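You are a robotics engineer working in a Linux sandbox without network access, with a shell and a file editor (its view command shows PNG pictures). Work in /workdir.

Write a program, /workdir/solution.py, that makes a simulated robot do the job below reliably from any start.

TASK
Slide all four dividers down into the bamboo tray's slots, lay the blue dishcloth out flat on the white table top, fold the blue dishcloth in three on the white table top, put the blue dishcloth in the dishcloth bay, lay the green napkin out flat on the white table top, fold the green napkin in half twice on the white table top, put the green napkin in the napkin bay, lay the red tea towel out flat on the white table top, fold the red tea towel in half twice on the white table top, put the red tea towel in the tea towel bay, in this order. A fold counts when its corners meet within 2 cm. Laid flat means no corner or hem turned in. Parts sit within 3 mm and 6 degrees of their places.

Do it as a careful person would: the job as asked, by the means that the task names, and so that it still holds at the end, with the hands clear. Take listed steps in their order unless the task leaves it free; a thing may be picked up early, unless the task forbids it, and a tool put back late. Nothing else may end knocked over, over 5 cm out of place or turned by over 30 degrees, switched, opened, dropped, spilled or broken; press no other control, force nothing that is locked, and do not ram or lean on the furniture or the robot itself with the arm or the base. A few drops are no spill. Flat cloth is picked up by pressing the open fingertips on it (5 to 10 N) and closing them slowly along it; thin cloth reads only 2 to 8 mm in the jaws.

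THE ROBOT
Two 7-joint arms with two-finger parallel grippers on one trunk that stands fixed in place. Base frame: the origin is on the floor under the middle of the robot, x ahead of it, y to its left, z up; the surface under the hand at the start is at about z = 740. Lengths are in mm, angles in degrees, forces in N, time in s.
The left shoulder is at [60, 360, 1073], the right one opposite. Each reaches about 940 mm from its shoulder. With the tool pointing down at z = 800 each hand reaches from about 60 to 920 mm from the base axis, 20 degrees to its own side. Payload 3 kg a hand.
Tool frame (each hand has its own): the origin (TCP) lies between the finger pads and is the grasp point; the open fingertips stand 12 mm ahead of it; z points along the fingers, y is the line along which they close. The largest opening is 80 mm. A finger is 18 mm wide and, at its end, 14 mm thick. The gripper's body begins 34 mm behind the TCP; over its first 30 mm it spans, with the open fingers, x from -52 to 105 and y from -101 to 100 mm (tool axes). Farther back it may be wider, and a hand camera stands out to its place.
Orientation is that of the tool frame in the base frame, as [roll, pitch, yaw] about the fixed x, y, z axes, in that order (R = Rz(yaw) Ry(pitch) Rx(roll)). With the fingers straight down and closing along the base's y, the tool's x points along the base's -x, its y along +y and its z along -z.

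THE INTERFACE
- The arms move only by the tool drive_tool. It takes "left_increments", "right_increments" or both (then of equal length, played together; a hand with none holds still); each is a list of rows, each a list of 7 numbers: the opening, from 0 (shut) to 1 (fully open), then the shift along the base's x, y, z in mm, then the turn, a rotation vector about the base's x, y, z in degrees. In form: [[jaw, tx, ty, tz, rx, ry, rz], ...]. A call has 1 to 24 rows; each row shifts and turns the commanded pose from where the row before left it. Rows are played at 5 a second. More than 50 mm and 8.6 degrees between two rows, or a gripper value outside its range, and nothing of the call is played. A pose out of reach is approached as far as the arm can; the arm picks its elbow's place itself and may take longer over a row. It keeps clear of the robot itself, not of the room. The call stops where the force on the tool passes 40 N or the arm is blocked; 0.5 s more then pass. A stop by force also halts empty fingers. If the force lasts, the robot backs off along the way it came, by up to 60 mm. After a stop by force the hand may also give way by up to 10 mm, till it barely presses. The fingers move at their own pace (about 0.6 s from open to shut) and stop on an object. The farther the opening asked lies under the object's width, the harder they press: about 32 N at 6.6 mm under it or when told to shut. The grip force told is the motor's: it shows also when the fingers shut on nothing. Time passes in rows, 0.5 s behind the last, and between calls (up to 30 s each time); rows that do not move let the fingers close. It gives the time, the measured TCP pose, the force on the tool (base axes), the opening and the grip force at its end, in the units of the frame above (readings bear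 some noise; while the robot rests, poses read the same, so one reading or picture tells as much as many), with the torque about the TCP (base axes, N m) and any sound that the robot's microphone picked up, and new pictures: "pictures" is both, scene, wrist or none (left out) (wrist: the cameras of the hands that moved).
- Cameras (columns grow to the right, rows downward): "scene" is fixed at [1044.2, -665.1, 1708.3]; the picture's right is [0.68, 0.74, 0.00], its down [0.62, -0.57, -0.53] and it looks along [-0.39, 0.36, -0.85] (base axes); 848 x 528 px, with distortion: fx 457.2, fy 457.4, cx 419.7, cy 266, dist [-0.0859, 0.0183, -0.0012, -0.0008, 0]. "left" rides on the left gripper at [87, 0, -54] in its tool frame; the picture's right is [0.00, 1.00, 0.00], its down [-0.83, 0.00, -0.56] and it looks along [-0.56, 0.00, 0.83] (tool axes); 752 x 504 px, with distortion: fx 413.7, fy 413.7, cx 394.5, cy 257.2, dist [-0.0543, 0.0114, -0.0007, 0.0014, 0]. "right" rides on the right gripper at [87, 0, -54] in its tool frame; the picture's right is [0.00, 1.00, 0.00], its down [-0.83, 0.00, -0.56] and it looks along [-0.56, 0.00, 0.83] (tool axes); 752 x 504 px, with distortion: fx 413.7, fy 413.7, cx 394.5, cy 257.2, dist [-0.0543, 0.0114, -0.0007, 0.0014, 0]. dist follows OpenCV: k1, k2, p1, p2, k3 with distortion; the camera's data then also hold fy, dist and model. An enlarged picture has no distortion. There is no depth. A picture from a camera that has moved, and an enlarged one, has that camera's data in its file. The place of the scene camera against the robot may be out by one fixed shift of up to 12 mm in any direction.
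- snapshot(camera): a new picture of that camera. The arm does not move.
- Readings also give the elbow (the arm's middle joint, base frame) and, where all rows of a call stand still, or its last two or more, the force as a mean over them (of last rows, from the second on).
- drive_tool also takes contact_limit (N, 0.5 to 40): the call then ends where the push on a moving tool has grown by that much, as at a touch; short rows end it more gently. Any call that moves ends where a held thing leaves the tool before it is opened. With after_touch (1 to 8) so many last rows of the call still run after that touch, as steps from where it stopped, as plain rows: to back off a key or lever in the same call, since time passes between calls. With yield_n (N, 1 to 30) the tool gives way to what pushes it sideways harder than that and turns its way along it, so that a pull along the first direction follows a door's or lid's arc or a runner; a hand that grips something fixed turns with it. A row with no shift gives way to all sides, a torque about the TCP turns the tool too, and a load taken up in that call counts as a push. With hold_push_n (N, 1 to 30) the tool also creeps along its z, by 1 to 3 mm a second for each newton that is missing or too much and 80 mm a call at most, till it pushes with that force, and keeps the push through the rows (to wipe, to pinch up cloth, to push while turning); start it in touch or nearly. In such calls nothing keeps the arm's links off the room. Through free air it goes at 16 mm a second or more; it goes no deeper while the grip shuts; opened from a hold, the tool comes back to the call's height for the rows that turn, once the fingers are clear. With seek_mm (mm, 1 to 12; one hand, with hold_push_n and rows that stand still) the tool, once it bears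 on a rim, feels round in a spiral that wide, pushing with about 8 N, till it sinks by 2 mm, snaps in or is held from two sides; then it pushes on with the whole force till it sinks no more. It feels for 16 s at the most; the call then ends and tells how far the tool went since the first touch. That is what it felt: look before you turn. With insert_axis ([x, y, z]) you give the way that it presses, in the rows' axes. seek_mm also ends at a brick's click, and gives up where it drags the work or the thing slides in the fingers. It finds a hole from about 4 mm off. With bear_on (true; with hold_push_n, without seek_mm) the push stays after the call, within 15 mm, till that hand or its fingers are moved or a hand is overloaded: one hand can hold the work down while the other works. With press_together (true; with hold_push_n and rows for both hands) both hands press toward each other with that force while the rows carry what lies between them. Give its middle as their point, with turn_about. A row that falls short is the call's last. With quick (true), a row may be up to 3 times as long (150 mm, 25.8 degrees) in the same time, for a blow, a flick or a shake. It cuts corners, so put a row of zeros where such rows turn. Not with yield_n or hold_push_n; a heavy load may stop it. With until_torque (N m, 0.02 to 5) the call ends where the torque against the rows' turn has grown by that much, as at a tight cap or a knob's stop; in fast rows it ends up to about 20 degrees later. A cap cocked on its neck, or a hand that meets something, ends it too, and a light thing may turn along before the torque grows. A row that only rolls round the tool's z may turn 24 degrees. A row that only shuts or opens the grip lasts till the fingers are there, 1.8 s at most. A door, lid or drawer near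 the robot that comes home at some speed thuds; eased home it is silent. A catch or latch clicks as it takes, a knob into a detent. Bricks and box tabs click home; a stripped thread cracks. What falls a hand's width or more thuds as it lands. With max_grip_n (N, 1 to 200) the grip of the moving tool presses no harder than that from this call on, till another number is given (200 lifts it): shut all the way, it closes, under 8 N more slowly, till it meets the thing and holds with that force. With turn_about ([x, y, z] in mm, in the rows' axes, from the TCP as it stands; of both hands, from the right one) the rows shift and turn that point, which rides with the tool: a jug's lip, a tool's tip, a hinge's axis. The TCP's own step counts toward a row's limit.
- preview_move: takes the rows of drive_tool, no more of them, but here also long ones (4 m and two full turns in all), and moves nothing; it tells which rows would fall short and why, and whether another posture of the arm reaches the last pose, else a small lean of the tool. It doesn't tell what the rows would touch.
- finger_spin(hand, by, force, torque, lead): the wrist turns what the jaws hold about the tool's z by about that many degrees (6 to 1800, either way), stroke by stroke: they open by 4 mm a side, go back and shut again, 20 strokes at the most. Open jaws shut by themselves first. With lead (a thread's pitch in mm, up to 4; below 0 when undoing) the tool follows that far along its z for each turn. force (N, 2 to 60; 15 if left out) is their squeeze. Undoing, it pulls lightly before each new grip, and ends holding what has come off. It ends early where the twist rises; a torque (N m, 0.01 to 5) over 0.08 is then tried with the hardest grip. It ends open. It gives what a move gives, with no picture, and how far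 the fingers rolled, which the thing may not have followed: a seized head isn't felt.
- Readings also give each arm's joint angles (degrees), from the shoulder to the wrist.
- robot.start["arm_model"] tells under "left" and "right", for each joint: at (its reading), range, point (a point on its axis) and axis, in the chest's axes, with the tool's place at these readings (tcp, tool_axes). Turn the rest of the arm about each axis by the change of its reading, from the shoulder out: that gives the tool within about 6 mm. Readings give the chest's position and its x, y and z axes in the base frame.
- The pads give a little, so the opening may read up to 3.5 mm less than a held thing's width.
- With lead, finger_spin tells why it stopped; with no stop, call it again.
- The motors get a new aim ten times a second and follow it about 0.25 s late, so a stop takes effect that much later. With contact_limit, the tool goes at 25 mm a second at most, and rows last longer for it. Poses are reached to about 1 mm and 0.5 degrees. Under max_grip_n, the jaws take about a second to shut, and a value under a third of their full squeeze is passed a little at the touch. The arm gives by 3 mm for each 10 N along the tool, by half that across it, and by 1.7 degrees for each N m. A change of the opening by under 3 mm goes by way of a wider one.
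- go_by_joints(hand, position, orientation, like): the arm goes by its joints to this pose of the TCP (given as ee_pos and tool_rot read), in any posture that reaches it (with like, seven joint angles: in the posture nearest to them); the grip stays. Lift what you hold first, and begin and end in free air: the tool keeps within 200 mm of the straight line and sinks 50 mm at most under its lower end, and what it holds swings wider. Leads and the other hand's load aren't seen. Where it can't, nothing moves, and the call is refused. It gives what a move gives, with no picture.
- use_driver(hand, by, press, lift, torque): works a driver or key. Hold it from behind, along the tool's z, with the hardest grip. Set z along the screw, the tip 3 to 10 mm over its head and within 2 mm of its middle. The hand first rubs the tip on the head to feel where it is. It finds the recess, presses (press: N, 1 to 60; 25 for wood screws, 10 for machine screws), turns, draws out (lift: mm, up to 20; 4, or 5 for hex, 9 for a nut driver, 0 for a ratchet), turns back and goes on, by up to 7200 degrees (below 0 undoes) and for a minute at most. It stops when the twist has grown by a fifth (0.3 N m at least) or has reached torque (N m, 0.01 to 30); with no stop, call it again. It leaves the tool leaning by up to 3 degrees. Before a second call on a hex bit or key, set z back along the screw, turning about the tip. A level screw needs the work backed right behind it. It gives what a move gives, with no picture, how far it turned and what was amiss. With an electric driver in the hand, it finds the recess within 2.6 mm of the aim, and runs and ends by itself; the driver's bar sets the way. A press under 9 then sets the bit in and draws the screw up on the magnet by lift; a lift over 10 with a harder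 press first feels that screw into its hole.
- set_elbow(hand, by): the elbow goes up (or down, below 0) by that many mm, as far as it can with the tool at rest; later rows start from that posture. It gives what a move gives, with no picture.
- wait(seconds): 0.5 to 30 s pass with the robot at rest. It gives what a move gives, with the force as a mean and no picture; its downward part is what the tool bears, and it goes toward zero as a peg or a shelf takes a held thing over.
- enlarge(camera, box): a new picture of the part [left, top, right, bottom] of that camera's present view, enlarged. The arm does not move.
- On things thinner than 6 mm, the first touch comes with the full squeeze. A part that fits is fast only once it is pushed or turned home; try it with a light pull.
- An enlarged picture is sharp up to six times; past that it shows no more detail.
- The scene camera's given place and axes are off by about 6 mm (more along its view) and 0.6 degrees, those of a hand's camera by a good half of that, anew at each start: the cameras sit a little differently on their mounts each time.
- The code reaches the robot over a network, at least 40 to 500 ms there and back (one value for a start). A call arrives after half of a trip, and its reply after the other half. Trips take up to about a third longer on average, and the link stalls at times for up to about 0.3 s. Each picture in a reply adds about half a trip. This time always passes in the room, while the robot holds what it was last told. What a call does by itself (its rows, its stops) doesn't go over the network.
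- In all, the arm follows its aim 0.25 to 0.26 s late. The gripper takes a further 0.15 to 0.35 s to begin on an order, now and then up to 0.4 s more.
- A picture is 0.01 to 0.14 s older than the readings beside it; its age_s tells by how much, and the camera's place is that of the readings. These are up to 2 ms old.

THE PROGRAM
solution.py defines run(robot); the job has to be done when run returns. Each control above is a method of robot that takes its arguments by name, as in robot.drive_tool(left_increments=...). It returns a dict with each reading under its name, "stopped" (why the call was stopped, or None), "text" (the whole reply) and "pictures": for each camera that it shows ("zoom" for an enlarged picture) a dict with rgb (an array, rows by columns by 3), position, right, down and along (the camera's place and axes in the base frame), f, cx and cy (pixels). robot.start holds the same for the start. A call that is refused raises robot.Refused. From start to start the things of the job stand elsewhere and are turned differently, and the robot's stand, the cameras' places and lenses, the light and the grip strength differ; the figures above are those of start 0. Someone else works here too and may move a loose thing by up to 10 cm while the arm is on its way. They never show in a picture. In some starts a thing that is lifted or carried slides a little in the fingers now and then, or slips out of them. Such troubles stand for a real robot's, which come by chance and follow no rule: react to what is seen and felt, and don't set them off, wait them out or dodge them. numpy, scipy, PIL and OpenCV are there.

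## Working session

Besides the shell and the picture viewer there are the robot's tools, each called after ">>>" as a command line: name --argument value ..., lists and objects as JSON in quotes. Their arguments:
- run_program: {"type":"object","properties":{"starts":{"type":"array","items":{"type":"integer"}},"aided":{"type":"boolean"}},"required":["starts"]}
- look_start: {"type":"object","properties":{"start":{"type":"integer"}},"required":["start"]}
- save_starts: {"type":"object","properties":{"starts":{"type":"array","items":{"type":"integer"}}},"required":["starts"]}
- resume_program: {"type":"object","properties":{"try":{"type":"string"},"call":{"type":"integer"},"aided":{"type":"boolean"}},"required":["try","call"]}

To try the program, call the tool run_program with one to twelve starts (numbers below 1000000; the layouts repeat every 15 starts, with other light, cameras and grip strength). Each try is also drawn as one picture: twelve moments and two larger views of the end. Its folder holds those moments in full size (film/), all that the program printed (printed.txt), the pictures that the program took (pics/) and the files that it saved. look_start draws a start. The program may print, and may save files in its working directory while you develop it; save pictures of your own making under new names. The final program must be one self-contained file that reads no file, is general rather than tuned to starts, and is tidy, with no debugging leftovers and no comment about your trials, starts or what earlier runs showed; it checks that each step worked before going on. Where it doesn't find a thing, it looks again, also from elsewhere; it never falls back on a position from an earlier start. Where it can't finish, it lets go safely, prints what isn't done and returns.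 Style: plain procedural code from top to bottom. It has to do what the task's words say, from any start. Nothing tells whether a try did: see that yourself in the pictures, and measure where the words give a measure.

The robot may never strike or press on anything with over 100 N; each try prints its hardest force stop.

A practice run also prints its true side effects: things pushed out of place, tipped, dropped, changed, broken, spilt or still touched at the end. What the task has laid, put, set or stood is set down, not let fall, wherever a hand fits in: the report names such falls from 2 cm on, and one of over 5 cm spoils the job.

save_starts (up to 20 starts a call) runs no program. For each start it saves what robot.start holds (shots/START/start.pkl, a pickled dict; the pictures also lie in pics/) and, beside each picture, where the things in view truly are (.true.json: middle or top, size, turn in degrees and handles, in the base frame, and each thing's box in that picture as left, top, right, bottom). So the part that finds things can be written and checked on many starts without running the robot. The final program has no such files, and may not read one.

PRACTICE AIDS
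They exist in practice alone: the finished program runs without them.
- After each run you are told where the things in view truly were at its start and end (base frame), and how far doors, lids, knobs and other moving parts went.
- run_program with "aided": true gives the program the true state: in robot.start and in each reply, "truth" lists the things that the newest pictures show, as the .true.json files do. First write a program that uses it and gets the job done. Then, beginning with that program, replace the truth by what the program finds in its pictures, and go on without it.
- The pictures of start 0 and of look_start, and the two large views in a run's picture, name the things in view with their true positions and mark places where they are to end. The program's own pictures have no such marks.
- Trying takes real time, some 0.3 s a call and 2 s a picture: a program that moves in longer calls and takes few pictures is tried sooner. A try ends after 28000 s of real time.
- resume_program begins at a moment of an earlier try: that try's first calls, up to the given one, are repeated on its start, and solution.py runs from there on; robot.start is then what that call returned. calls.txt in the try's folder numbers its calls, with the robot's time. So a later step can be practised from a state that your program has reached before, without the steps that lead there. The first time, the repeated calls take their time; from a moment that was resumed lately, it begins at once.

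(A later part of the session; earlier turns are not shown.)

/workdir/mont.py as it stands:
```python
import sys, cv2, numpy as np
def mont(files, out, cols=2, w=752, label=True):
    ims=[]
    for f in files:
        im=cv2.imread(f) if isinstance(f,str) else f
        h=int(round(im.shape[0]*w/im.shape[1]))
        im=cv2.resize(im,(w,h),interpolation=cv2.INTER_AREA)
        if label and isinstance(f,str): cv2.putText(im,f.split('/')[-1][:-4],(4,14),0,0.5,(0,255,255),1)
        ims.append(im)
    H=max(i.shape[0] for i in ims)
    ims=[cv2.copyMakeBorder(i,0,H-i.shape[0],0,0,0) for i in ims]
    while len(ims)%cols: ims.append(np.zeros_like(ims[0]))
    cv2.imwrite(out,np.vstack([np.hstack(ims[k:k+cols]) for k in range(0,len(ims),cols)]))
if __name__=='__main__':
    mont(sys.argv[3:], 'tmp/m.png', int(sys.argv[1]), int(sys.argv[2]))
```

>>> run_program --starts '[132,133,134,135,136,137,138,139,140,141,142,143]' --aided true

```text
start 132: the program ran to its end; ended at 817 s after 351 calls; force stops 4, the hardest at 40 N; side effects: wl napkin is still touched; picture: runs/034_start132/film.png
truly, at the start (base frame, mm): tray divider middle [561.0, -186.0, 760.0], turned -83.0 degrees; tray divider middle [617.0, -148.0, 760.0], turned -91.0 degrees; tray divider middle [664.0, -155.0, 760.0], turned -95.0 degrees; tray divider middle [851.0, -221.0, 760.0], turned -108.0 degrees; blue dishcloth middle [554.0, 93.0, 755.0]; white table top top [820.0, -200.0, 740.0], turned -90.0 degrees; dishcloth bay top [575.0, -555.0, 745.0], turned -90.0 degrees; green napkin middle [811.0, 87.0, 756.0]; napkin bay top [725.0, -555.0, 745.0], turned -90.0 degrees; red tea towel middle [661.0, 354.0, 760.0]; tea towel bay top [902.0, -555.0, 745.0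], turned -90.0 degrees
truly, at the end (base frame, mm): tray divider middle [507.0, -556.0, 765.0], turned -90.0 degrees; tray divider middle [634.0, -555.0, 765.0], turned -90.0 degrees; tray divider middle [808.0, -554.0, 765.0], turned -90.0 degrees; tray divider middle [988.0, -553.0, 765.0], turned -90.0 degrees; blue dishcloth middle [565.0, -797.0, 760.0]; white table top top [820.0, -200.0, 740.0], turned -90.0 degrees; dishcloth bay top [571.0, -555.0, 745.0], turned -90.0 degrees; green napkin middle [686.0, -114.0, 752.0]; napkin bay top [721.0, -554.0, 745.0], turned -90.0 degrees; red tea towel middle [661.0, 354.0, 760.0]; tea towel bay top [897.0, -553.0, 745.0], turned -90.0 degrees; bamboo drawer tray middle [747.0, -554.0, 763.0], turned -90.0 degrees

start 133: the program ran to its end; ended at 599 s after 265 calls; force stops 6, the hardest at 41 N; side effects: wl tray was pushed out of place; wl divider3 is still touched; wl towel is still touched; picture: runs/034_start133/film.png
truly, at the start (base frame, mm): tray divider middle [510.0, -120.0, 760.0], turned -90.0 degrees; tray divider middle [598.0, -109.0, 760.0], turned 68.0 degrees; tray divider middle [475.0, -126.0, 760.0], turned -92.0 degrees; tray divider middle [700.0, -131.0, 760.0], turned -91.0 degrees; blue dishcloth middle [585.0, 197.0, 755.0]; white table top top [820.0, -100.0, 740.0], turned -90.0 degrees; dishcloth bay top [575.0, -455.0, 745.0], turned -90.0 degrees; green napkin middle [835.0, 185.0, 758.0]; napkin bay top [725.0, -455.0, 745.0], turned -90.0 degrees; red tea towel middle [695.0, 436.0, 759.0]; tea towel bay top [902.0, -455.0, 745.0], turned -90.0 degrees; bamboo drawer tray middle [752.0, -455.0, 763.0], turned -90.0 degrees
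truly, at the end (base frame, mm): tray divider middle [354.0, -436.0, 765.0], turned -90.0 degrees; tray divider middle [482.0, -436.0, 765.0], turned 90.0 degrees; tray divider middle [654.0, -435.0, 765.0], turned -90.0 degrees; tray divider middle [703.0, -134.0, 784.0], turned -90.0 degrees; blue dishcloth middle [566.0, -688.0, 763.0]; white table top top [820.0, -100.0, 740.0], turned -90.0 degrees; dishcloth bay top [418.0, -435.0, 745.0], turned -90.0 degrees; green napkin middle [686.0, -634.0, 764.0]; napkin bay top [568.0, -435.0, 745.0], turned -90.0 degrees; red tea towel middle [680.0, -6.0, 781.0]; tea towel bay top [744.0, -434.0, 745.0], turned -90.0 degrees; bamboo drawer tray middle [594.0, -435.0, 763.0], turned -90.0 degrees

start 134: the program ran to its end; ended at 809 s after 298 calls; force stops 3, the hardest at 40 N; side effects: wl napkin is still touched; picture: runs/034_start134/film.png
truly, at the start (base frame, mm): tray divider middle [502.0, -123.0, 760.0], turned -88.0 degrees; tray divider middle [639.0, -80.0, 760.0], turned -67.0 degrees; tray divider middle [867.0, -73.0, 760.0], turned -89.0 degrees; tray divider middle [770.0, -101.0, 760.0], turned -83.0 degrees; blue dishcloth middle [570.0, 202.0, 756.0]; white table top top [820.0, -100.0, 740.0], turned -90.0 degrees; dishcloth bay top [575.0, -455.0, 745.0], turned -90.0 degrees; green napkin middle [816.0, 187.0, 756.0]; napkin bay top [725.0, -455.0, 745.0], turned -90.0 degrees; red tea towel middle [675.0, 426.0, 759.0]; tea towel bay top [902.0, -455.0, 745.0], turned -90.0 degrees; bamboo drawer tray middle [752.0, -455.0, 763.0], turned -90.0 degrees
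truly, at the end (base frame, mm): tray divider middle [511.0, -453.0, 765.0], turned -90.0 degrees; tray divider middle [638.0, -453.0, 765.0], turned -90.0 degrees; tray divider middle [991.0, -453.0, 765.0], turned -90.0 degrees; tray divider middle [811.0, -453.0, 765.0], turned -90.0 degrees; blue dishcloth middle [560.0, -690.0, 761.0]; white table top top [820.0, -100.0, 740.0], turned -90.0 degrees; dishcloth bay top [574.0, -452.0, 745.0], turned -90.0 degrees; green napkin middle [705.0, 171.0, 751.0]; napkin bay top [724.0, -453.0, 745.0], turned -90.0 degrees; red tea towel middle [675.0, 426.0, 759.0]; tea towel bay top [900.0, -453.0, 745.0], turned -90.0 degrees; bamboo drawer tray middle [750.0, -453.0, 763.0], turned -90.0 degrees

start 135: the program ran to its end; ended at 741 s after 283 calls; force stops 6, the hardest at 40 N; side effects: none; picture: runs/034_start135/film.png
truly, at the start (base frame, mm): tray divider middle [514.0, -163.0, 760.0], turned -85.0 degrees; tray divider middle [582.0, -229.0, 760.0], turned -83.0 degrees; tray divider middle [654.0, -225.0, 760.0], turned -91.0 degrees; tray divider middle [829.0, -235.0, 760.0], turned 128.0 degrees; blue dishcloth middle [560.0, 104.0, 755.0]; white table top top [820.0, -200.0, 740.0], turned -90.0 degrees; dishcloth bay top [575.0, -555.0, 745.0], turned -90.0 degrees; green napkin middle [815.0, 99.0, 756.0]; napkin bay top [725.0, -555.0, 745.0], turned -90.0 degrees; red tea towel middle [696.0, 326.0, 766.0]; tea towel bay top [902.0, -555.0, 745.0], turned -90.0 degrees
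truly, at the end (base frame, mm): tray divider middle [509.0, -555.0, 765.0], turned -90.0 degrees; tray divider middle [636.0, -555.0, 765.0], turned -90.0 degrees; tray divider middle [810.0, -555.0, 765.0], turned -90.0 degrees; tray divider middle [989.0, -555.0, 765.0], turned 90.0 degrees; blue dishcloth middle [563.0, -811.0, 769.0]; white table top top [820.0, -200.0, 740.0], turned -90.0 degrees; dishcloth bay top [573.0, -554.0, 745.0], turned -90.0 degrees; green napkin middle [724.0, -812.0, 760.0]; napkin bay top [723.0, -554.0, 745.0], turned -90.0 degrees; red tea towel middle [593.0, -64.0, 739.0]; tea towel bay top [899.0, -555.0, 745.0], turned -90.0 degrees

start 136: the program ran to its end; ended at 830 s after 314 calls; force stops 1, the hardest at 40 N; side effects: wl napkin is still touched; picture: runs/034_start136/film.png
truly, at the start (base frame, mm): tray divider middle [525.0, -196.0, 760.0], turned 85.0 degrees; tray divider middle [595.0, -228.0, 760.0], turned -86.0 degrees; tray divider middle [659.0, -128.0, 760.0], turned -90.0 degrees; tray divider middle [874.0, -220.0, 760.0], turned 86.0 degrees; blue dishcloth middle [569.0, 85.0, 755.0]; white table top top [820.0, -200.0, 740.0], turned -90.0 degrees; dishcloth bay top [575.0, -555.0, 745.0], turned -90.0 degrees; green napkin middle [833.0, 88.0, 758.0]; napkin bay top [725.0, -555.0, 745.0], turned -90.0 degrees; red tea towel middle [669.0, 342.0, 758.0]; tea towel bay top [902.0, -555.0, 745.0], turned -90.0 degrees
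truly, at the end (base frame, mm): tray divider middle [506.0, -524.0, 765.0], turned 90.0 degrees; tray divider middle [633.0, -525.0, 765.0], turned -90.0 degrees; tray divider middle [806.0, -526.0, 765.0], turned -90.0 degrees; tray divider middle [776.0, -212.0, 746.0], turned 96.0 degrees; blue dishcloth middle [557.0, -785.0, 768.0]; white table top top [820.0, -200.0, 740.0], turned -90.0 degrees; dishcloth bay top [570.0, -524.0, 745.0], turned -90.0 degrees; green napkin middle [639.0, -276.0, 1060.0]; napkin bay top [720.0, -525.0, 745.0], turned -90.0 degrees; red tea towel middle [669.0, 342.0, 758.0]; tea towel bay top [896.0, -526.0, 745.0], turned -90.0 degrees; bamboo drawer tray middle [746.0, -525.0, 763.0], turned -90.0 degrees

start 137: the program ran to its end; ended at 743 s after 299 calls; force stops 3, the hardest at 40 N; side effects: wl towel is still touched; picture: runs/034_start137/film.png
truly, at the start (base frame, mm): tray divider middle [552.0, -233.0, 760.0], turned -100.0 degrees; tray divider middle [643.0, -226.0, 760.0], turned -91.0 degrees; tray divider middle [706.0, -232.0, 760.0], turned -77.0 degrees; tray divider middle [844.0, -189.0, 760.0], turned 68.0 degrees; blue dishcloth middle [557.0, 93.0, 754.0]; white table top top [820.0, -200.0, 740.0], turned -90.0 degrees; dishcloth bay top [575.0, -555.0, 745.0], turned -90.0 degrees; green napkin middle [814.0, 87.0, 755.0]; napkin bay top [725.0, -555.0, 745.0], turned -90.0 degrees; red tea towel middle [684.0, 306.0, 759.0]; tea towel bay top [902.0, -555.0, 745.0], turned -90.0 degrees
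truly, at the end (base frame, mm): tray divider middle [512.0, -555.0, 765.0], turned -90.0 degrees; tray divider middle [639.0, -555.0, 765.0], turned -90.0 degrees; tray divider middle [813.0, -554.0, 765.0], turned -90.0 degrees; tray divider middle [992.0, -554.0, 765.0], turned 90.0 degrees; blue dishcloth middle [560.0, -808.0, 771.0]; white table top top [820.0, -200.0, 740.0], turned -90.0 degrees; dishcloth bay top [576.0, -554.0, 745.0], turned -90.0 degrees; green napkin middle [735.0, -823.0, 757.0]; napkin bay top [726.0, -554.0, 745.0], turned -90.0 degrees; red tea towel middle [610.0, -275.0, 1040.0]; tea towel bay top [902.0, -554.0, 745.0], turned -90.0 degrees

start 138: the program ran to its end; ended at 740 s after 292 calls; force stops 4, the hardest at 40 N; side effects: wl napkin is still touched; picture: runs/034_start138/film.png
truly, at the start (base frame, mm): tray divider middle [541.0, -120.0, 760.0], turned -78.0 degrees; tray divider middle [614.0, -92.0, 760.0], turned -92.0 degrees; tray divider middle [669.0, -19.0, 760.0], turned 87.0 degrees; tray divider middle [838.0, -93.0, 760.0], turned -64.0 degrees; blue dishcloth middle [570.0, 202.0, 756.0]; white table top top [820.0, -100.0, 740.0], turned -90.0 degrees; dishcloth bay top [575.0, -455.0, 745.0], turned -90.0 degrees; green napkin middle [791.0, 194.0, 757.0]; napkin bay top [725.0, -455.0, 745.0], turned -90.0 degrees; red tea towel middle [697.0, 456.0, 760.0]; tea towel bay top [902.0, -455.0, 745.0], turned -90.0 degrees; bamboo drawer tray middle [752.0, -455.0, 763.0], turned -90.0 degrees
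truly, at the end (base frame, mm): tray divider middle [509.0, -454.0, 765.0], turned -90.0 degrees; tray divider middle [636.0, -454.0, 765.0], turned -90.0 degrees; tray divider middle [810.0, -453.0, 765.0], turned 90.0 degrees; tray divider middle [990.0, -453.0, 765.0], turned -90.0 degrees; blue dishcloth middle [564.0, -714.0, 763.0]; white table top top [820.0, -100.0, 740.0], turned -90.0 degrees; dishcloth bay top [573.0, -453.0, 745.0], turned -90.0 degrees; green napkin middle [634.0, -138.0, 1105.0]; napkin bay top [723.0, -453.0, 745.0], turned -90.0 degrees; red tea towel middle [697.0, 456.0, 760.0]; tea towel bay top [899.0, -453.0, 745.0], turned -90.0 degrees; bamboo drawer tray middle [749.0, -453.0, 763.0], turned -90.0 degrees

start 139: the program ran to its end; ended at 742 s after 322 calls; force stops 6, the hardest at 40 N; side effects: wl towel is still touched; picture: runs/034_start139/film.png
truly, at the start (base frame, mm): tray divider middle [543.0, -125.0, 760.0], turned 101.0 degrees; tray divider middle [653.0, -8.0, 760.0], turned -85.0 degrees; tray divider middle [880.0, -132.0, 760.0], turned 75.0 degrees; tray divider middle [764.0, -117.0, 760.0], turned -99.0 degrees; blue dishcloth middle [558.0, 220.0, 754.0]; white table top top [820.0, -100.0, 740.0], turned -90.0 degrees; dishcloth bay top [575.0, -455.0, 745.0], turned -90.0 degrees; green napkin middle [827.0, 188.0, 755.0]; napkin bay top [725.0, -455.0, 745.0], turned -90.0 degrees; red tea towel middle [676.0, 466.0, 760.0]; tea towel bay top [902.0, -455.0, 745.0], turned -90.0 degrees; bamboo drawer tray middle [752.0, -455.0, 763.0], turned -90.0 degrees
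truly, at the end (base frame, mm): tray divider middle [511.0, -455.0, 765.0], turned 90.0 degrees; tray divider middle [638.0, -455.0, 765.0], turned -90.0 degrees; tray divider middle [991.0, -453.0, 765.0], turned 90.0 degrees; tray divider middle [811.0, -454.0, 765.0], turned -90.0 degrees; blue dishcloth middle [570.0, -706.0, 767.0]; white table top top [820.0, -100.0, 740.0], turned -90.0 degrees; green napkin middle [725.0, -721.0, 757.0]; napkin bay top [724.0, -454.0, 745.0], turned -90.0 degrees; red tea towel middle [711.0, 55.0, 1013.0]; tea towel bay top [901.0, -453.0, 745.0], turned -90.0 degrees

start 140: the program ran to its end; ended at 742 s after 319 calls; force stops 10, the hardest at 50 N; side effects: wl tray was pushed out of place; wl napkin is still touched; picture: runs/034_start140/film.png
truly, at the start (base frame, mm): tray divider middle [511.0, -106.0, 760.0], turned -91.0 degrees; tray divider middle [818.0, -99.0, 760.0], turned 80.0 degrees; tray divider middle [674.0, -126.0, 760.0], turned -80.0 degrees; tray divider middle [758.0, -97.0, 760.0], turned -88.0 degrees; blue dishcloth middle [561.0, 207.0, 754.0]; white table top top [820.0, -100.0, 740.0], turned -90.0 degrees; dishcloth bay top [575.0, -455.0, 745.0], turned -90.0 degrees; green napkin middle [839.0, 221.0, 756.0]; napkin bay top [725.0, -455.0, 745.0], turned -90.0 degrees; red tea towel middle [704.0, 440.0, 760.0]; tea towel bay top [902.0, -455.0, 745.0], turned -90.0 degrees
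truly, at the end (base frame, mm): tray divider middle [814.0, -378.0, 765.0], turned 1.0 degrees; tray divider middle [789.0, 11.0, 751.0], turned 135.0 degrees; tray divider middle [813.0, -251.0, 765.0], turned 1.0 degrees; tray divider middle [667.0, -450.0, 778.0], turned -109.0 degrees; blue dishcloth middle [549.0, -707.0, 762.0]; white table top top [820.0, -100.0, 740.0], turned -90.0 degrees; dishcloth bay top [814.0, -315.0, 745.0], turned 0.0 degrees; green napkin middle [669.0, -15.0, 773.0]; napkin bay top [812.0, -165.0, 745.0], turned 0.0 degrees; red tea towel middle [704.0, 440.0, 760.0]; tea towel bay top [811.0, 12.0, 745.0], turned 0.0 degrees; bamboo drawer tray middle [812.0, -138.0, 763.0], turned 0.0 degrees

start 141: the program ran to its end; ended at 742 s after 265 calls; force stops 3, the hardest at 40 N; side effects: wl towel is still touched; picture: runs/034_start141/film.png
truly, at the start (base frame, mm): tray divider middle [546.0, -111.0, 760.0], turned -90.0 degrees; tray divider middle [592.0, -90.0, 760.0], turned -86.0 degrees; tray divider middle [672.0, -117.0, 760.0], turned 106.0 degrees; tray divider middle [787.0, -122.0, 760.0], turned 94.0 degrees; blue dishcloth middle [570.0, 202.0, 756.0]; white table top top [820.0, -100.0, 740.0], turned -90.0 degrees; dishcloth bay top [575.0, -455.0, 745.0], turned -90.0 degrees; green napkin middle [791.0, 194.0, 757.0]; napkin bay top [725.0, -455.0, 745.0], turned -90.0 degrees; red tea towel middle [682.0, 435.0, 761.0]; tea towel bay top [902.0, -455.0, 745.0], turned -90.0 degrees
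truly, at the end (base frame, mm): tray divider middle [509.0, -457.0, 765.0], turned -90.0 degrees; tray divider middle [636.0, -457.0, 765.0], turned -90.0 degrees; tray divider middle [810.0, -457.0, 765.0], turned 90.0 degrees; tray divider middle [983.0, -468.0, 787.0], turned 88.0 degrees; blue dishcloth middle [572.0, -703.0, 763.0]; white table top top [820.0, -100.0, 740.0], turned -90.0 degrees; dishcloth bay top [573.0, -457.0, 745.0], turned -90.0 degrees; green napkin middle [729.0, -712.0, 758.0]; red tea towel middle [649.0, 54.0, 742.0]; tea towel bay top [899.0, -457.0, 745.0], turned -90.0 degrees; bamboo drawer tray middle [749.0, -457.0, 763.0], turned -90.0 degrees

start 142: the program ran to its end; ended at 822 s after 340 calls; force stops 2, the hardest at 40 N; side effects: wl napkin is still touched; picture: runs/034_start142/film.png
truly, at the start (base frame, mm): tray divider middle [542.0, -163.0, 760.0], turned -100.0 degrees; tray divider middle [637.0, -81.0, 760.0], turned -93.0 degrees; tray divider middle [835.0, -141.0, 760.0], turned -89.0 degrees; tray divider middle [715.0, -115.0, 760.0], turned -91.0 degrees; blue dishcloth middle [554.0, 134.0, 755.0]; white table top top [820.0, -150.0, 740.0], turned -90.0 degrees; dishcloth bay top [575.0, -505.0, 745.0], turned -90.0 degrees; green napkin middle [803.0, 166.0, 759.0]; napkin bay top [725.0, -505.0, 745.0], turned -90.0 degrees; red tea towel middle [648.0, 387.0, 761.0]; tea towel bay top [902.0, -505.0, 745.0], turned -90.0 degrees; bamboo drawer tray middle [752.0, -505.0, 763.0], turned -90.0 degrees
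truly, at the end (base frame, mm): tray divider middle [510.0, -502.0, 765.0], turned -90.0 degrees; tray divider middle [638.0, -503.0, 765.0], turned -90.0 degrees; tray divider middle [991.0, -504.0, 765.0], turned -90.0 degrees; tray divider middle [811.0, -503.0, 765.0], turned -90.0 degrees; blue dishcloth middle [558.0, -760.0, 772.0]; white table top top [820.0, -150.0, 740.0], turned -90.0 degrees; dishcloth bay top [574.0, -502.0, 745.0], turned -90.0 degrees; green napkin middle [628.0, -250.0, 1043.0]; napkin bay top [724.0, -503.0, 745.0], turned -90.0 degrees; red tea towel middle [648.0, 387.0, 761.0]; tea towel bay top [901.0, -503.0, 745.0], turned -90.0 degrees

start 143: the program ran to its end; ended at 742 s after 288 calls; force stops 0; side effects: wl towel is still touched; picture: runs/034_start143/film.png
truly, at the start (base frame, mm): tray divider middle [537.0, -195.0, 760.0], turned -102.0 degrees; tray divider middle [627.0, -202.0, 760.0], turned -96.0 degrees; tray divider middle [675.0, -210.0, 760.0], turned -90.0 degrees; tray divider middle [869.0, -225.0, 760.0], turned -109.0 degrees; blue dishcloth middle [570.0, 102.0, 756.0]; white table top top [820.0, -200.0, 740.0], turned -90.0 degrees; dishcloth bay top [575.0, -555.0, 745.0], turned -90.0 degrees; green napkin middle [791.0, 94.0, 757.0]; napkin bay top [725.0, -555.0, 745.0], turned -90.0 degrees; red tea towel middle [736.0, 334.0, 761.0]; tea towel bay top [902.0, -555.0, 745.0], turned -90.0 degrees
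truly, at the end (base frame, mm): tray divider middle [509.0, -552.0, 765.0], turned -90.0 degrees; tray divider middle [637.0, -552.0, 765.0], turned -90.0 degrees; tray divider middle [810.0, -553.0, 765.0], turned -90.0 degrees; tray divider middle [990.0, -554.0, 765.0], turned -90.0 degrees; blue dishcloth middle [564.0, -796.0, 758.0]; white table top top [820.0, -200.0, 740.0], turned -90.0 degrees; dishcloth bay top [573.0, -552.0, 745.0], turned -90.0 degrees; green napkin middle [733.0, -815.0, 756.0]; napkin bay top [723.0, -552.0, 745.0], turned -90.0 degrees; red tea towel middle [672.0, -122.0, 753.0]; tea towel bay top [900.0, -553.0, 745.0], turned -90.0 degrees; bamboo drawer tray middle [750.0, -552.0, 763.0], turned -90.0 degrees
```

```bash
cd /workdir && python3 tmp/sumry.py 034
```

```text
132 DIV True@174 
   green@208: #1T0.26 (l) #2P (r) S269 #3P (l) S193 c0.97 #4D0.67 #5[flat@331] 
      V['7', '7']@331 (l42,r42) #6[folded once@357] (l56,r56) short #7[crumpled@388] #8T0.29 (r42) #9P (l) S326 #10A #11P (r) S323 #12A (l42) S167 c0.15 #13P (l) S291 #14A (r42) S207 c0.98 #15D0.68 #16T1.00 (l,r) S218 c1.0 #17D0.82 #18[flat@680] 
      V['4', '3']@680 (l42,r42) #19[folded once@706] (l56,r56) #20[crumpled@741] #21T0.27 (l42) #22P (r) short short S228 c0.02
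133 DIV capped@451 short short short 
   red@499: #1T0.23 (lx) lost #2T0.23 (l) #3P (r) S313 c0.09 !!KeyError: 'left'
134 DIV True@220 
   green@260: #1T0.28 (l) #2P (r) S335 #3A (l42x) lost #4A #5P (l) S336 #6A (r42x) lost #7A (r42) S176 c1.0 #8D0.59 #9T0.84 (l,r) S225 c0.97 #10D0.82 #11T1.00 (l,r) S189 c0.88 #12D0.56 #13T0.77 (l,r) S218 c0.89 #14D0.63 #15[flat@664] 
      V['4', '3']@664 (l42,r42) #16[folded once@698] (l56,r56) #17[crumpled@734] #18T0.19 (l42) #19P #20P
135 DIV True@173 
   red@232: #1T0.18 (l) #2P (r) S433 #3A (l) S203 c0.96 #4D0.64 #5D0.64 #6T0.64 (l) #7P (r) S327 c0.6 #8P (l42) S302 c0.61 #9P (r) S417 #10A (l) S329 c0.39 #11P (l) S434 #12A (r) S229 c0.96 #13D0.80 #14D0.80 #15T0.80 (l) #16P (r) S432 #17A (l) S226 c1.0 #18D0.82 #19D0.82 #20T0.82
136 DIV capped@452 short 
   green@484: #1T0.28 (l) #2P short (rx) #3P (r) S333 #4A (l42) S181 c0.14 #5P (l) S204 c1.0 #6D0.78 #7[flat@684] 
      V['7', '3']@684 (l42,r42) #8[folded once@717] (l56,r56) #9[crumpled@756] #10T0.29 (l42) #11P #12P
137 DIV True@360 
   red@417: #1T0.22 (l) #2P (r) S328 c0.04 #3P (l42) S356 c0.38 #4P (r) S431 #5A (l) S221 c0.99 #6D0.82 #7D0.82 #8T0.82 (l) #9P (r) S323 c0.16 #10P (l42) S301 c0.12
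138 DIV True@171 
   green@209: #1T0.32 (l) #2P (r) S333 #3A (l42) S191 c1.0 #4D0.75 #5[flat@332] 
      V['4', '7']@332 (l42,r42) #6[folded once@361] (l56,r56) #7[crumpled@396] short short #8T0.27 (l42) #9P (r) S159 c0.0 #10P (l42x) lost #11P (l) S255 #12P (r) S253 #13P (l42) S196 c0.44 #14P (r) S227 c0.23 #15P (l42) S268 #16T0.22 (l70)
139 DIV True@223 
   red@283: #1T0.19 (l) #2P (r) S391 #3A (l) S315 c0.95 #4D0.74 #5T0.86 (l,r) S241 c1.0 #6D0.88 #7[flat@458] 
      V['4', '7']@458 (l42,r42) #8[folded once@482] (l56,r56) #9[crumpled@513] short short #10T0.29 (r42) #11P (l) S289 c0.79 #12D0.64 #13D0.74 #14T0.78 (l,r) S253 c1.0 #15D0.71 #16D0.85 #17T0.85 (r) #18P (l) S403 #19A (r)
140 DIV False@190 
   green@219: #1T0.32 (l) #2P (rx) lost #3P (rx) lost #4P (r) S229 c0.87 #5T0.48 (l,r) S173 c0.0 #6T0.28 (r42x) lost #7T0.25 (r44) #8T0.25 (r44) short short #9P (l) #10P (r42) S293 #11A #12P (l) S291 #13A (r42) S216 c0.74 #14P (r42x) lost #15T0.48 (l42) #16P (r) S251 #17P (l42x) lost #18P (lx) lost #19P (l42x) lost
141 short short short short DIV False@357 
   red@425: #1T0.21 (l) #2P (r) S389 #3A #4P (l) S413 #5A (r) S284 c0.25 #6P (r) S433 #7A (l) S223 c1.0 #8D0.84 #9D0.84 #10T0.84 (l,r) S221 c1.0 #11D0.84
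142 DIV True@239 
   green@278: #1T0.30 (l) #2P (r) S210 c1.0 #3D0.59 #4T0.87 (l,r) S226 c1.0 #5D0.76 #6T0.95 (r) #7P (l) S314 #8A (r42) S182 c1.0 #9D0.74 #10T0.96 (l42,r42) S189 c1.0 #11D0.69 #12T1.01 (l42x,r42) lost #13P (l) S302 #14A (r42) S182 c1.0 #15D0.69 #16[flat@680] 
      V['4', '3']@680 (l42,r42) #17[folded once@710] (l56,r56) #18[crumpled@743] #19T0.37 (r42) #20P (l) S188 c0.39
143 DIV True@218 
   red@280: #1T0.19 (l) #2P (r) S405 #3A (l) S216 c1.0 #4D0.73 #5D0.88 #6T0.94 (r) #7P (l) S434 #8A (r) S308 c1.0 #9D0.80 #10T1.00 (l,r) S308 c0.99 #11D0.64 #12T0.96 (l42x,r42) lost #13P (l) S432 #14A (r) S328 c1.0 #15D0.67 #16T1.01 (l42x,r42) lost #17P
```

```bash
cd /workdir && for s in 133 136 140 141; do echo == $s; awk '/CLOTH/{exit} {print}' runs/034_start$s/notes.txt | cut -c1-190; done
```

```text
== 133
[7 18] calibrated [ 753.4 -455.   740.     0.     0.     0. ] 579 [-3.8 -3.  -7.9 -0.2  0.4 -0. ] [0.27, 0.01] 462.0
[9 24] loose [[701.6, -130.6, 89.2], [599.6, -108.4, 68.4], [510.8, -119.8, 89.6], [477.2, -125.5, 88.2]]
[10 26] tray [ 753.6 -454.5   -0.1] 117
[11 29] pick [ 510.9 -119.7   89.8] 50 11 29 5 5
[20 44] loose [[701.6, -130.8, 89.2], [599.8, -108.2, 68.5], [476.0, -125.8, 87.9]]
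[21 46] tray [ 753.6 -454.8   -0. ] 113
[24 52] strays []
[24 52] strays [[515.0, -379.2, 791.9, 89.8, -11.2, 0.8]]
[26 61] closer [[515.1, -379.2, 792.2, 89.9, -11.1, 0.3]]
[26 61] rescue False 11.0 0 34.25 [ 515.1 -379.2  806.7]
[26 61] spot [522.  -69.8 760.   87.    0.    0. ]
[29 70] gripped 11.8 [-1.7  0.1  2.3]
[36 83] loose [[701.5, -130.6, 89.3], [599.4, -108.1, 68.5], [522.8, -72.1, 87.1], [475.9, -125.5, 87.8]]
[37 85] tray [ 753.3 -455.    -0.1] 123
[38 87] pick [522.8 -72.6  87.1] 54 15 29 5 5
[47 107] insert 0 1.0 [-2.9 -5.3 -0.1] [-1.8 -0.3  3.  -2.7] [5.2 0.7 3.8 1.7] 0.03 11.8
[50 112] tray [ 754.9 -453.5    0. ] 128
[51 114] pick [ 598.4 -107.1   68.4] 78 29 39 10 10
[60 130] loose [[701.8, -130.2, 89.2], [476.1, -125.2, 87.9]]
[61 132] tray [ 754.9 -453.8   -0. ] 124
[64 137] strays [[606.7, -330.5, 784.3, 82.8, -13.8, 82.7], [616.1, -335.2, 801.5, 82.6, -12.2, -13.2]]
[66 147] closer [[606.8, -330.8, 784.5, 82.7, -13.7, 85.5]]
[66 147] rescue True 11.0 60 63.81 [ 599.3 -388.6  771.8]
[66 147] spot [572.  -93.8 760.  102.    0.    0. ]
[69 159] gripped 40.8 [ 0.3 -0.9  2.7]
[73 170] handover 11.7 40.8 [-0.2, -0.8, 0.4]
[82 191] loose [[572.7, -93.8, 102.1], [701.9, -130.6, 89.2], [476.2, -125.6, 87.9]]
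[83 192] tray [ 754.9 -454.3   -0.1] 121
[84 195] pick [572.5 -94.1 102.1] 68 29 29 5 5
[93 215] insert 1 1.0 [-5.8 -7.9 25.9] [-0.4 -2.4  2.5 -2.1] [ 1.4  0.2  0.5 -2.1] -0.03 11.6
[99 227] loose [[574.9, -92.1, 101.8], [701.5, -130.8, 89.2], [476.0, -126.1, 87.9]]
[100 229] tray [ 754.5 -445.9   -0.9] 116
[101 231] pick [574.6 -92.9 101.8] 65 29 29 5 2
[110 252] insert 1 -3.2 [-4.1 -9.3 -0.3] [ 0.1 -2.8 -0.6 -0.3] [4.  0.1 2.9 0.7] 0.07 11.3
[113 257] tray [ 755.4 -444.6   -1. ] 152
[114 259] pick [ 475.3 -126.1   87.9] 77 28 39 10 10
[123 274] loose [[701.5, -131.3, 89.2]]
[124 277] tray [ 755. -444.   -1.] 150
[127 282] strays [[583.9, -177.3, 786.5, 89.4, 10.6, -0.0]]
[129 291] closer [[584.2, -176.6, 786.3, 89.3, 10.7, -0.6]]
[129 291] rescue False 11.0 0 34.4 [ 584.2 -176.6  800.9]
[129 291] spot [557. -84. 760. 102.   0.   0.]
[132 302] gripped 11.8 [-1.5  0.6 -1.8]
[139 315] loose [[557.3, -82.6, 101.9], [701.3, -131.6, 89.3]]
[140 317] tray [ 755.  -443.9   -1. ] 148
[141 319] pick [556.9 -82.9 101.9] 68 29 29 5 5
[151 340] insert 2 1.0 [-1.9 -3.  20.9] [-0.6  4.   3.4 -2.9] [ 4.2 -1.1  2.9 -2.6] 0.24 11.9
[157 352] loose [[569.5, -84.5, 100.8], [701.5, -132.0, 89.2]]
[158 355] tray [ 753.1 -442.9   -1.1] 150
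[159 358] pick [569.4 -84.2 100.8] 78 29 39 10 10
[167 372] loose [[572.0, -83.3, 100.8], [701.6, -131.1, 89.3]]
[168 375] tray [ 753.  -442.6   -1.1] 149
[169 378] pick [571.8 -83.6 100.8] 78 29 39 10 10
[179 399] insert 2 -1.2 [-3.3 -8.7 -0.2] [-0.3 -2.8  0.9 -0.8] [ 5.8 -0.4  3.5 -0.9] 0.0 11.9
[182 403] tray [ 753.5 -441.2   -1.2] 168
[188 412] tray [ 593.6 -438.1   -1. ] 170
[189 414] pick [ 701.8 -130.2   89.3] 62 28 29 0 5
[198 433] insert 3 -1.2 [-6.7 -9.7 23.8] [ 0.8 -0.1  2.2 -2.8] [ 1.   1.1  1.2 -2.9] -0.04 11.4
[204 444] loose []
[205 447] tray [ 595.9 -434.4    0.3] 158
[207 451] DIVIDERS capped
[208 453] short [161.] 3
[214 464] left 344 [-0.5  5.7 -5.5 -0.  -0.4 -0.2]
[220 497] short [708. 698. 691. 687. 685. 608. 530. 453. 375. 298. 220. 143.  65.  13.  37.  74. 113. 151. 151.  94.  38.] 3
[221 498] short [ 14.  37.  74. 113. 151. 151. 123.  94.  66.  38.] 2
== 136
[7 17] calibrated [ 752.4 -554.7  740.    -0.     0.     0. ] 588 [ 2.8  1.5 -0.1  0.2  0.1  0. ] [0.25, 0.01] 462.0
[9 23] loose [[660.1, -128.1, 90.4], [595.1, -227.2, 93.5], [874.5, -219.8, 85.9], [525.1, -196.1, 85.3]]
[10 26] tray [ 752.3 -555.4   -0.1] 130
[11 29] pick [ 525.8 -196.1   85.4] 64 29 25 5 5
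[20 47] loose [[875.1, -218.9, 86.0], [660.4, -127.4, 90.5], [595.5, -226.5, 93.6]]
[21 50] tray [ 753.2 -554.4   -0. ] 109
[24 56] strays []
[24 56] strays [[513.5, -505.3, 789.9, 90.1, -10.2, 0.7]]
[26 69] closer [[513.5, -505.3, 790.0, 90.1, -10.2, -0.2]]
[26 69] rescue False 11.0 0 34.16 [ 513.5 -505.3  804.5]
[26 69] spot [ 522.  -199.4  760.    90.     0.     0. ]
[29 81] gripped 11.8 [ 0.7  2.2 -0.5]
[36 97] loose [[660.8, -128.0, 90.5], [595.9, -228.0, 93.6], [875.6, -219.9, 86.0], [519.5, -203.4, 90.0]]
[37 100] tray [ 752.6 -554.6   -0. ] 129
[38 103] pick [ 518.8 -203.6   90. ] 62 29 23 5 5
[47 125] insert 0 1.0 [-5.3 -9.6 20.8] [-0.4 -0.4 -0.1 -1.9] [ 1.  -0.4 -0.5 -0.4] -0.12 11.6
[53 138] loose [[660.1, -128.5, 90.4], [595.1, -228.6, 93.6], [874.7, -220.2, 85.9], [536.4, -203.5, 90.0]]
[54 140] tray [ 751.4 -550.6   -1.1] 129
[55 142] pick [ 536.5 -202.4   90.1] 64 29 25 5 5
[64 163] insert 0 -3.2 [-3.9 -7.6 20.8] [ 0.5 -0.1 -0.3 -1.5] [ 1.8  1.3  0.5 -2. ] 0.06 11.4
[70 177] loose [[660.0, -128.1, 90.4], [595.1, -232.1, 93.6], [535.1, -203.3, 90.0], [874.4, -219.7, 85.9]]
[71 179] tray [ 750.6 -543.6   -2.3] 127
[72 182] pick [ 535.3 -203.    90.1] 59 29 20 5 5
[81 204] insert 0 -1.2 [-4.2 -5.9 20.1] [-1.   2.4 -0.7  0.4] [ 4.   3.1  3.8 -0.2] -0.05 11.9
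[87 218] loose [[660.3, -128.3, 90.4], [595.2, -228.9, 93.5], [874.7, -220.1, 85.9], [536.2, -201.3, 89.0]]
[88 221] tray [ 749.3 -543.9   -2.1] 109
[89 223] pick [ 535.9 -200.8   89. ] 53 29 14 5 5
[98 245] insert 0 1.0 [-2.5 -4.9 20. ] [-0.8  0.5  2.  -1. ] [4.4 1.4 0.7 0.4] -0.03 11.6
[104 261] loose [[660.3, -127.9, 90.5], [595.4, -228.9, 93.5], [540.3, -203.8, 88.5], [874.8, -219.6, 85.9]]
[105 264] tray [ 747.6 -544.4   -2.2] 128
[106 266] pick [ 540.1 -203.5   88.5] 72 39 23 10 10
[115 289] insert 0 -3.2 [ -5.2 -10.3   0. ] [ 0.1 -0.8 -0.7 -0.2] [ 4.  -0.1 -0.3 -0.8] 0.16 12.1
[118 293] tray [ 746.2 -542.1   -2. ] 106
[119 296] pick [ 595.2 -226.9   93.6] 61 28 28 5 0
[128 320] insert 1 -1.2 [-4.1 -9.4  0. ] [-1.2 -0.5  1.6 -1.1] [5.4 1.4 1.9 0.5] 0.11 11.7
[131 325] tray [ 747.1 -541.8   -2.1] 153
[132 327] pick [ 660.4 -128.1   90.4] 68 29 29 5 5
[142 351] insert 2 -1.2 [-2.8 -6.3 20.6] [-0.6 -3.2  1.4 -1.7] [ 2.1  0.   3.4 -1.6] -0.09 12.1
[148 365] loose [[662.1, -124.1, 91.1], [874.2, -220.7, 85.9], [855.0, -373.9, 178.8]]
[149 368] tray [ 747.8 -533.4   -1.3] 154
[150 370] pick [ 662.1 -123.5   91.1] 68 29 29 5 5
[160 392] insert 2 1.0 [-5.9 -9.  21.1] [-1.  -3.4 -1.1 -0.7] [-0.7  0.5  0.6 -1.1] 0.04 11.9
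[166 408] loose [[661.2, -123.6, 91.3], [874.6, -220.2, 86.0]]
[167 411] tray [ 748.1 -526.    -0.3] 153
[168 413] pick [ 660.9 -124.5   91.3] 68 29 29 5 5
[178 435] insert 2 -3.2 [-2.9 -9.2 -0.1] [-2.1 -3.   1.3  0.3] [ 4.5 -0.6  2.2 -1. ] -0.01 11.9
[180 439] fetch [ 874.6 -220.2   86. ] 14 -20
[187 452] DIVIDERS capped
[188 455] short [235.] 3
[194 469] left 271 [-0.8  2.1  1.7  0.1 -0.   0. ]
== 140
[7 15] calibrated [ 751.6 -455.6  740.    -0.1    0.     0. ] 494 [ 0.4  2.5 -6.8  0.4 -0.3  0.4] [0.24, 0.01] 460.0
[9 21] loose [[510.9, -104.7, 88.9], [674.0, -125.9, 99.5], [759.7, -95.0, 91.6], [818.7, -100.8, 80.4]]
[10 23] tray [ 751.2 -455.5   -0. ] 129
[11 26] pick [ 510.3 -106.    88.9] 78 29 39 10 10
[20 44] insert 0 -1.2 [-4.1 -9.4 -0.2] [-0.3  0.3 -1.4 -0.2] [ 4.   0.9 -0.2  1.6] 0.07 12.2
[23 48] tray [ 750.1 -454.7   -0.1] 130
[24 50] pick [ 671.7 -124.4  100.1] 66 27 29 5 5
[33 69] insert 1 -1.2 [ -3.9 -10.6  -0.2] [-1.3 -0.8  0.3 -1.3] [ 2.8 -1.1  2.2 -0.2] -0.02 11.7
[36 73] tray [ 748.5 -456.2    0. ] 125
[37 75] pick [757.8 -96.7  91.6] 68 29 29 5 5
[46 93] insert 2 -1.2 [ -4.6 -11.1  -0.2] [-0.3 -3.8  0.3 -0.5] [ 3.9  0.2  2.9 -0.6] 0.02 11.7
[48 96] fetch [ 818.7 -100.8   80.4] 0 -60
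[56 108] loose [[721.0, -87.8, 80.2]]
[57 111] tray [ 746.5 -454.    -0.1] 173
[63 121] tray [ 592.6 -452.6    0.1] 156
[64 123] pick [720.5 -87.6  80.3] 68 29 29 5 5
[73 141] insert 3 -1.2 [-3.3 -7.2 23.9] [-1.  -3.6  0.5  0.6] [ 4.9  0.3  2.1 -0.8] -0.01 11.7
[79 151] loose []
[84 165] loose []
[89 180] loose []
[92 190] DIVIDERS False
[99 207] left 68 [-19.    5.6  10.3   3.1  -0.    9.7]
== 141
[7 20] calibrated [ 751.  -454.9  740.     0.     0.     0. ] 588 [ 1.2 -0.7  2.6 -0.   0.3  0.1] [0.29, 0.01] 460.0
[9 26] loose [[670.9, -118.1, 105.8], [544.6, -112.0, 89.7], [591.3, -90.4, 93.9], [786.1, -121.6, 93.8]]
[10 28] tray [ 751.3 -454.3    0.1] 130
[11 30] pick [ 544.4 -111.3   89.7] 68 29 29 5 5
[19 44] loose [[670.6, -117.7, 105.9], [590.7, -90.2, 94.0], [540.7, -111.9, 90.4], [786.2, -121.7, 93.8]]
[20 46] tray [ 749.7 -455.8    0. ] 130
[21 48] pick [ 540.9 -111.8   90.3] 68 29 29 5 5
[29 62] loose [[670.8, -117.1, 106.0], [591.0, -89.9, 94.0], [786.4, -121.3, 93.9], [534.7, -109.8, 90.7]]
[30 66] tray [ 750.7 -454.9    0. ] 128
[31 69] pick [ 535.  -109.6   90.6] 68 29 29 5 5
[40 90] insert 0 -3.2 [-5.  -9.6  0.1] [ 0.1  0.1 -0.7 -0.2] [5.  0.  2.7 1. ] 0.05 11.5
[43 96] tray [ 748.9 -454.8    0.1] 128
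[44 99] pick [591.3 -90.2  94. ] 68 29 29 5 5
[53 118] loose [[670.7, -117.6, 105.9], [786.1, -121.4, 93.8]]
[54 120] tray [ 749.3 -454.4    0.1] 128
[57 126] strays [[598.6, -194.1, 786.7, 96.2, 11.2, 1.3]]
[59 134] closer [[598.6, -194.0, 786.7, 96.2, 11.1, 1.0]]
[59 134] rescue False 11.0 0 34.75 [ 598.6 -194.   801.3]
[59 134] spot [530.  -89.4 760.   90.    0.    0. ]
[62 145] gripped 11.5 [0.6 0.3 1.5]
[69 160] loose [[670.8, -117.2, 105.9], [530.3, -104.4, 89.8], [786.5, -121.3, 93.9]]
[70 163] tray [ 749.3 -454.5    0.1] 128
[71 165] pick [ 529.8 -104.2   89.6] 68 29 29 5 5
[80 188] insert 1 1.0 [-2.2 -5.5 -0.2] [-0.6  0.2  3.4 -0.9] [5.1 0.3 2.6 2.1] 0.12 11.6
[83 194] tray [ 747. -454.   -0.] 152
[84 196] pick [ 671.  -117.2  105.9] 68 29 29 5 5
[93 219] insert 2 -1.2 [ -5.1 -11.4   0. ] [-1.2 -2.2  2.4 -0.4] [ 4.3 -0.1  1.  -1.2] -0.03 11.3
[96 224] tray [ 743.2 -454.3   -0. ] 167
[102 235] tray [ 588.7 -452.2   -0.1] 171
[103 237] pick [ 786.  -121.9   93.9] 74 32 32 5 11
[112 259] insert 3 -1.2 [-3.5 -4.7 21.4] [ 0.1 -0.2  2.5 -3.8] [ 0.6  0.3  1.5 -3.6] 0.05 11.8
[116 268] loose []
[117 271] tray [ 590.4 -447.7    1.4] 142
[120 279] strays []
[120 279] strays []
[120 279] strays []
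[122 295] loose []
[123 297] tray [ 590.3 -447.9    1.4] 138
[126 304] strays []
[126 304] strays []
[126 304] strays [[460.4, 165.5, 772.7, 89.8, -0.5, 0.4], [468.9, 135.4, 799.0, 89.8, -0.5, 92.0]]
[127 321] short [580. 498. 416. 334. 252. 170.  89.   7.  75.] 3
[128 322] short [ 8. 33. 74.] 2
[130 325] closer []
[132 330] loose []
[133 333] tray [ 590.4 -447.2    1.5] 140
[136 340] strays []
[136 340] strays [[365.7, -469.0, 789.3, 91.8, 0.6, 63.5]]
[137 352] short [443. 363. 283. 203. 122.  42.  39.] 3
[138 353] short [38.] 2
[140 357] closer []
[140 357] DIVIDERS False
[141 361] tray [ 590.3 -447.8    1.4] 144
[147 373] tray [ 748.7 -456.7    0. ] 134
[151 384] left 343 [ 4.2  2.8  0.8 -0.1  0.1 -0. ]
```

```bash
cd /workdir && python3 mont.py 4 460 runs/034_start132/f06.png runs/034_start132/f07.png runs/034_start132/f19.png runs/034_start132/f20.png runs/034_start134/f16.png runs/034_start134/f17.png runs/034_start136/f08.png runs/034_start136/f09.png runs/034_start138/f06.png runs/034_start138/f07.png runs/034_start139/f08.png runs/034_start139/f09.png runs/034_start142/f17.png runs/034_start142/f18.png; grep -h "folded once >\|across\| down " runs/034_*/notes.txt | cut -c1-220
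```

```text
[152 343] across [1.3, 1.2] [0.7 0.6 0. ] [1.3 0.5 0. ] [[0.3, -1.8, 0.2], [-0.7, 1.3, -0.2]]
[154 350] down [[1.3, [0.2, 0.2, 0.1]], [1.2, [1.2, -0.4, 0.8]]] 
[156 350] watch down 1 [1.3, 1.2]
[165 368] across [2.1, 3.4] [ 3.8 -2.2  0. ] [-0.1  1.2  0. ] [[0.0, -0.8, 1.9], [-0.9, -0.3, 2.3]]
[169 382] down [[2.3, [0.5, -0.5, 1.5]], [3.6, [-0.8, 1.1, 0.3]]] 
[170 382] watch down 3 [2.3, 3.6]
[173 388] shot 7 folded once > crumpled area 18554 at [684.4 -48.4] [133.  134.6 140.4 151.4] [19.9 21.4]
[298 692] across [1.9, 1.8] [-3.  -2.1  0. ] [0.6 1.  0. ] [[0.4, -1.8, -0.2], [0.1, 0.8, -1.1]]
[300 700] down [[2.1, [-1.1, -0.8, 0.3]], [1.8, [0.6, 0.5, 1.0]]] 
[301 700] watch down 4 [2.1, 1.8]
[311 724] across [2.3, 2.2] [ 6. -5.  0.] [0.8 1.4 0. ] [[-0.6, -0.5, 0.4], [0.5, 0.8, -1.0]]
[315 735] down [[2.3, [-0.3, 3.2, 0.0]], [2.4, [0.6, -2.9, -0.9]]] 
[316 735] watch down 6 [2.3, 2.4]
[319 741] shot 20 folded once > crumpled area 17226 at [682.3 -41.3] [135.3 118.6 136.3 146.3] [17.9 22.4]
[254 680] across [2.1, 1.8] [-0.  -0.4  0. ] [0.9 2.3 0. ] [[0.4, 0.5, -0.9], [0.1, -0.2, 0.8]]
[256 688] down [[2.1, [-0.2, 0.1, -0.2]], [1.8, [0.3, 0.4, 1.4]]] 
[258 688] watch down 1 [2.1, 1.8]
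[267 712] across [2.8, 8.1] [ 4.6 -4.   0. ] [-2.1  2.3  0. ] [[-0.4, -0.4, 0.4], [0.5, 0.5, 0.2]]
[270 721] down [[2.7, [-0.2, -0.5, -0.1]], [2.6, [-0.3, 0.7, -0.7]]] stopped in row 15 (left hand): the arm was blocked (hand on 
[271 721] watch down 3 [2.7, 2.6]
[277 734] shot 17 folded once > crumpled area 12130 at [672.4  41.4] [111.  126.2  84.2 150.9] [26.6 38.5]
[273 702] across [2.0, 2.3] [-0.9 -2.   0. ] [ 0.8 -0.3  0. ] [[0.0, 0.4, 0.4], [0.2, -0.2, -0.2]]
[275 709] down [[2.0, [0.3, 0.1, -0.8]], [2.1, [-0.5, -0.5, -0.1]]] 
[277 709] watch down 1 [2.0, 2.1]
[286 735] across [3.1, 2.6] [ 0.4 -2.2  0. ] [-1.6  1.4  0. ] [[-0.8, 0.4, 0.5], [0.2, 0.0, 0.6]]
[290 748] down [[3.1, [0.0, -0.5, 1.1]], [2.6, [0.0, 0.1, 0.3]]] 
[291 748] watch down 3 [3.1, 2.6]
[294 756] shot 9 folded once > crumpled area 18338 at [676.2 -55.9] [119.6 123.5 158.  158.5] [22.3 32.6]
[138 345] across [2.1, 2.1] [1.6 1.5 0. ] [0.1 2.5 0. ] [[-0.1, 0.3, 0.5], [0.2, -0.4, -0.8]]
[140 354] down [[2.1, [0.4, 0.8, 0.1]], [2.1, [0.4, -0.2, -0.4]]] 
[142 354] watch down 1 [2.1, 2.1]
[151 376] across [10.5, 8.6] [ 5.1 -2.9  0. ] [2. 3. 0.] [[1.8, -1.4, -0.3], [-1.9, 1.9, 0.4]]
[155 389] down [[10.4, [0.3, -0.4, -0.3]], [1.7, [0.5, -0.5, 1.7]]] 
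[156 389] watch down 3 [10.4, 1.7]
[159 396] shot 7 folded once > crumpled area 16690 at [672.6  51.5] [140.7 119.3 126.1 139.2] [12.8 15.4]
[200 468] across [2.1, 2.4] [ 7.4 -1.3  0. ] [2.2 1.5 0. ] [[-0.7, 0.1, 0.4], [0.4, -0.1, 0.4]]
[202 476] down [[2.1, [0.1, 0.4, -0.8]], [2.4, [-0.4, 0.8, 0.0]]] 
[204 476] watch down 1 [2.1, 2.4]
[213 494] across [3.9, 10.3] [ 4.6 -3.6  0. ] [1.5 1.8 0. ] [[0.6, -1.9, 0.9], [-0.7, 0.3, -0.5]]
[217 507] down [[3.3, [-1.7, -1.0, 4.4]], [9.5, [-0.1, -0.9, 0.3]]] 
[218 507] watch down 3 [3.3, 9.5]
[221 513] shot 9 folded once > crumpled area 27913 at [649.2  62.1] [219.3 127.2 192.6 158.4] [27.8 32.2]
[291 697] across [2.0, 1.4] [-0.4 -1.2  0. ] [2.4 2.3 0. ] [[0.1, -1.6, 0.0], [-0.3, 0.6, 0.1]]
[293 704] down [[2.0, [-0.9, -0.1, -0.7]], [1.4, [1.4, 0.2, -0.1]]] 
[295 704] watch down 1 [2.0, 1.4]
[304 723] across [1.8, 10.9] [ 6.1 -3.8  0. ] [-4.9 -3.1  0. ] [[0.7, 0.0, 0.1], [-0.6, 1.4, -0.4]]
[308 735] down [[1.8, [-0.2, 0.8, 1.4]], [2.1, [-2.1, -0.2, 4.5]]] 
[309 735] watch down 3 [1.8, 2.1]
[312 743] shot 18 folded once > crumpled area 24017 at [668.8  21.9] [143.1 216.3 105.9 206.7] [25.5 41. ]
```

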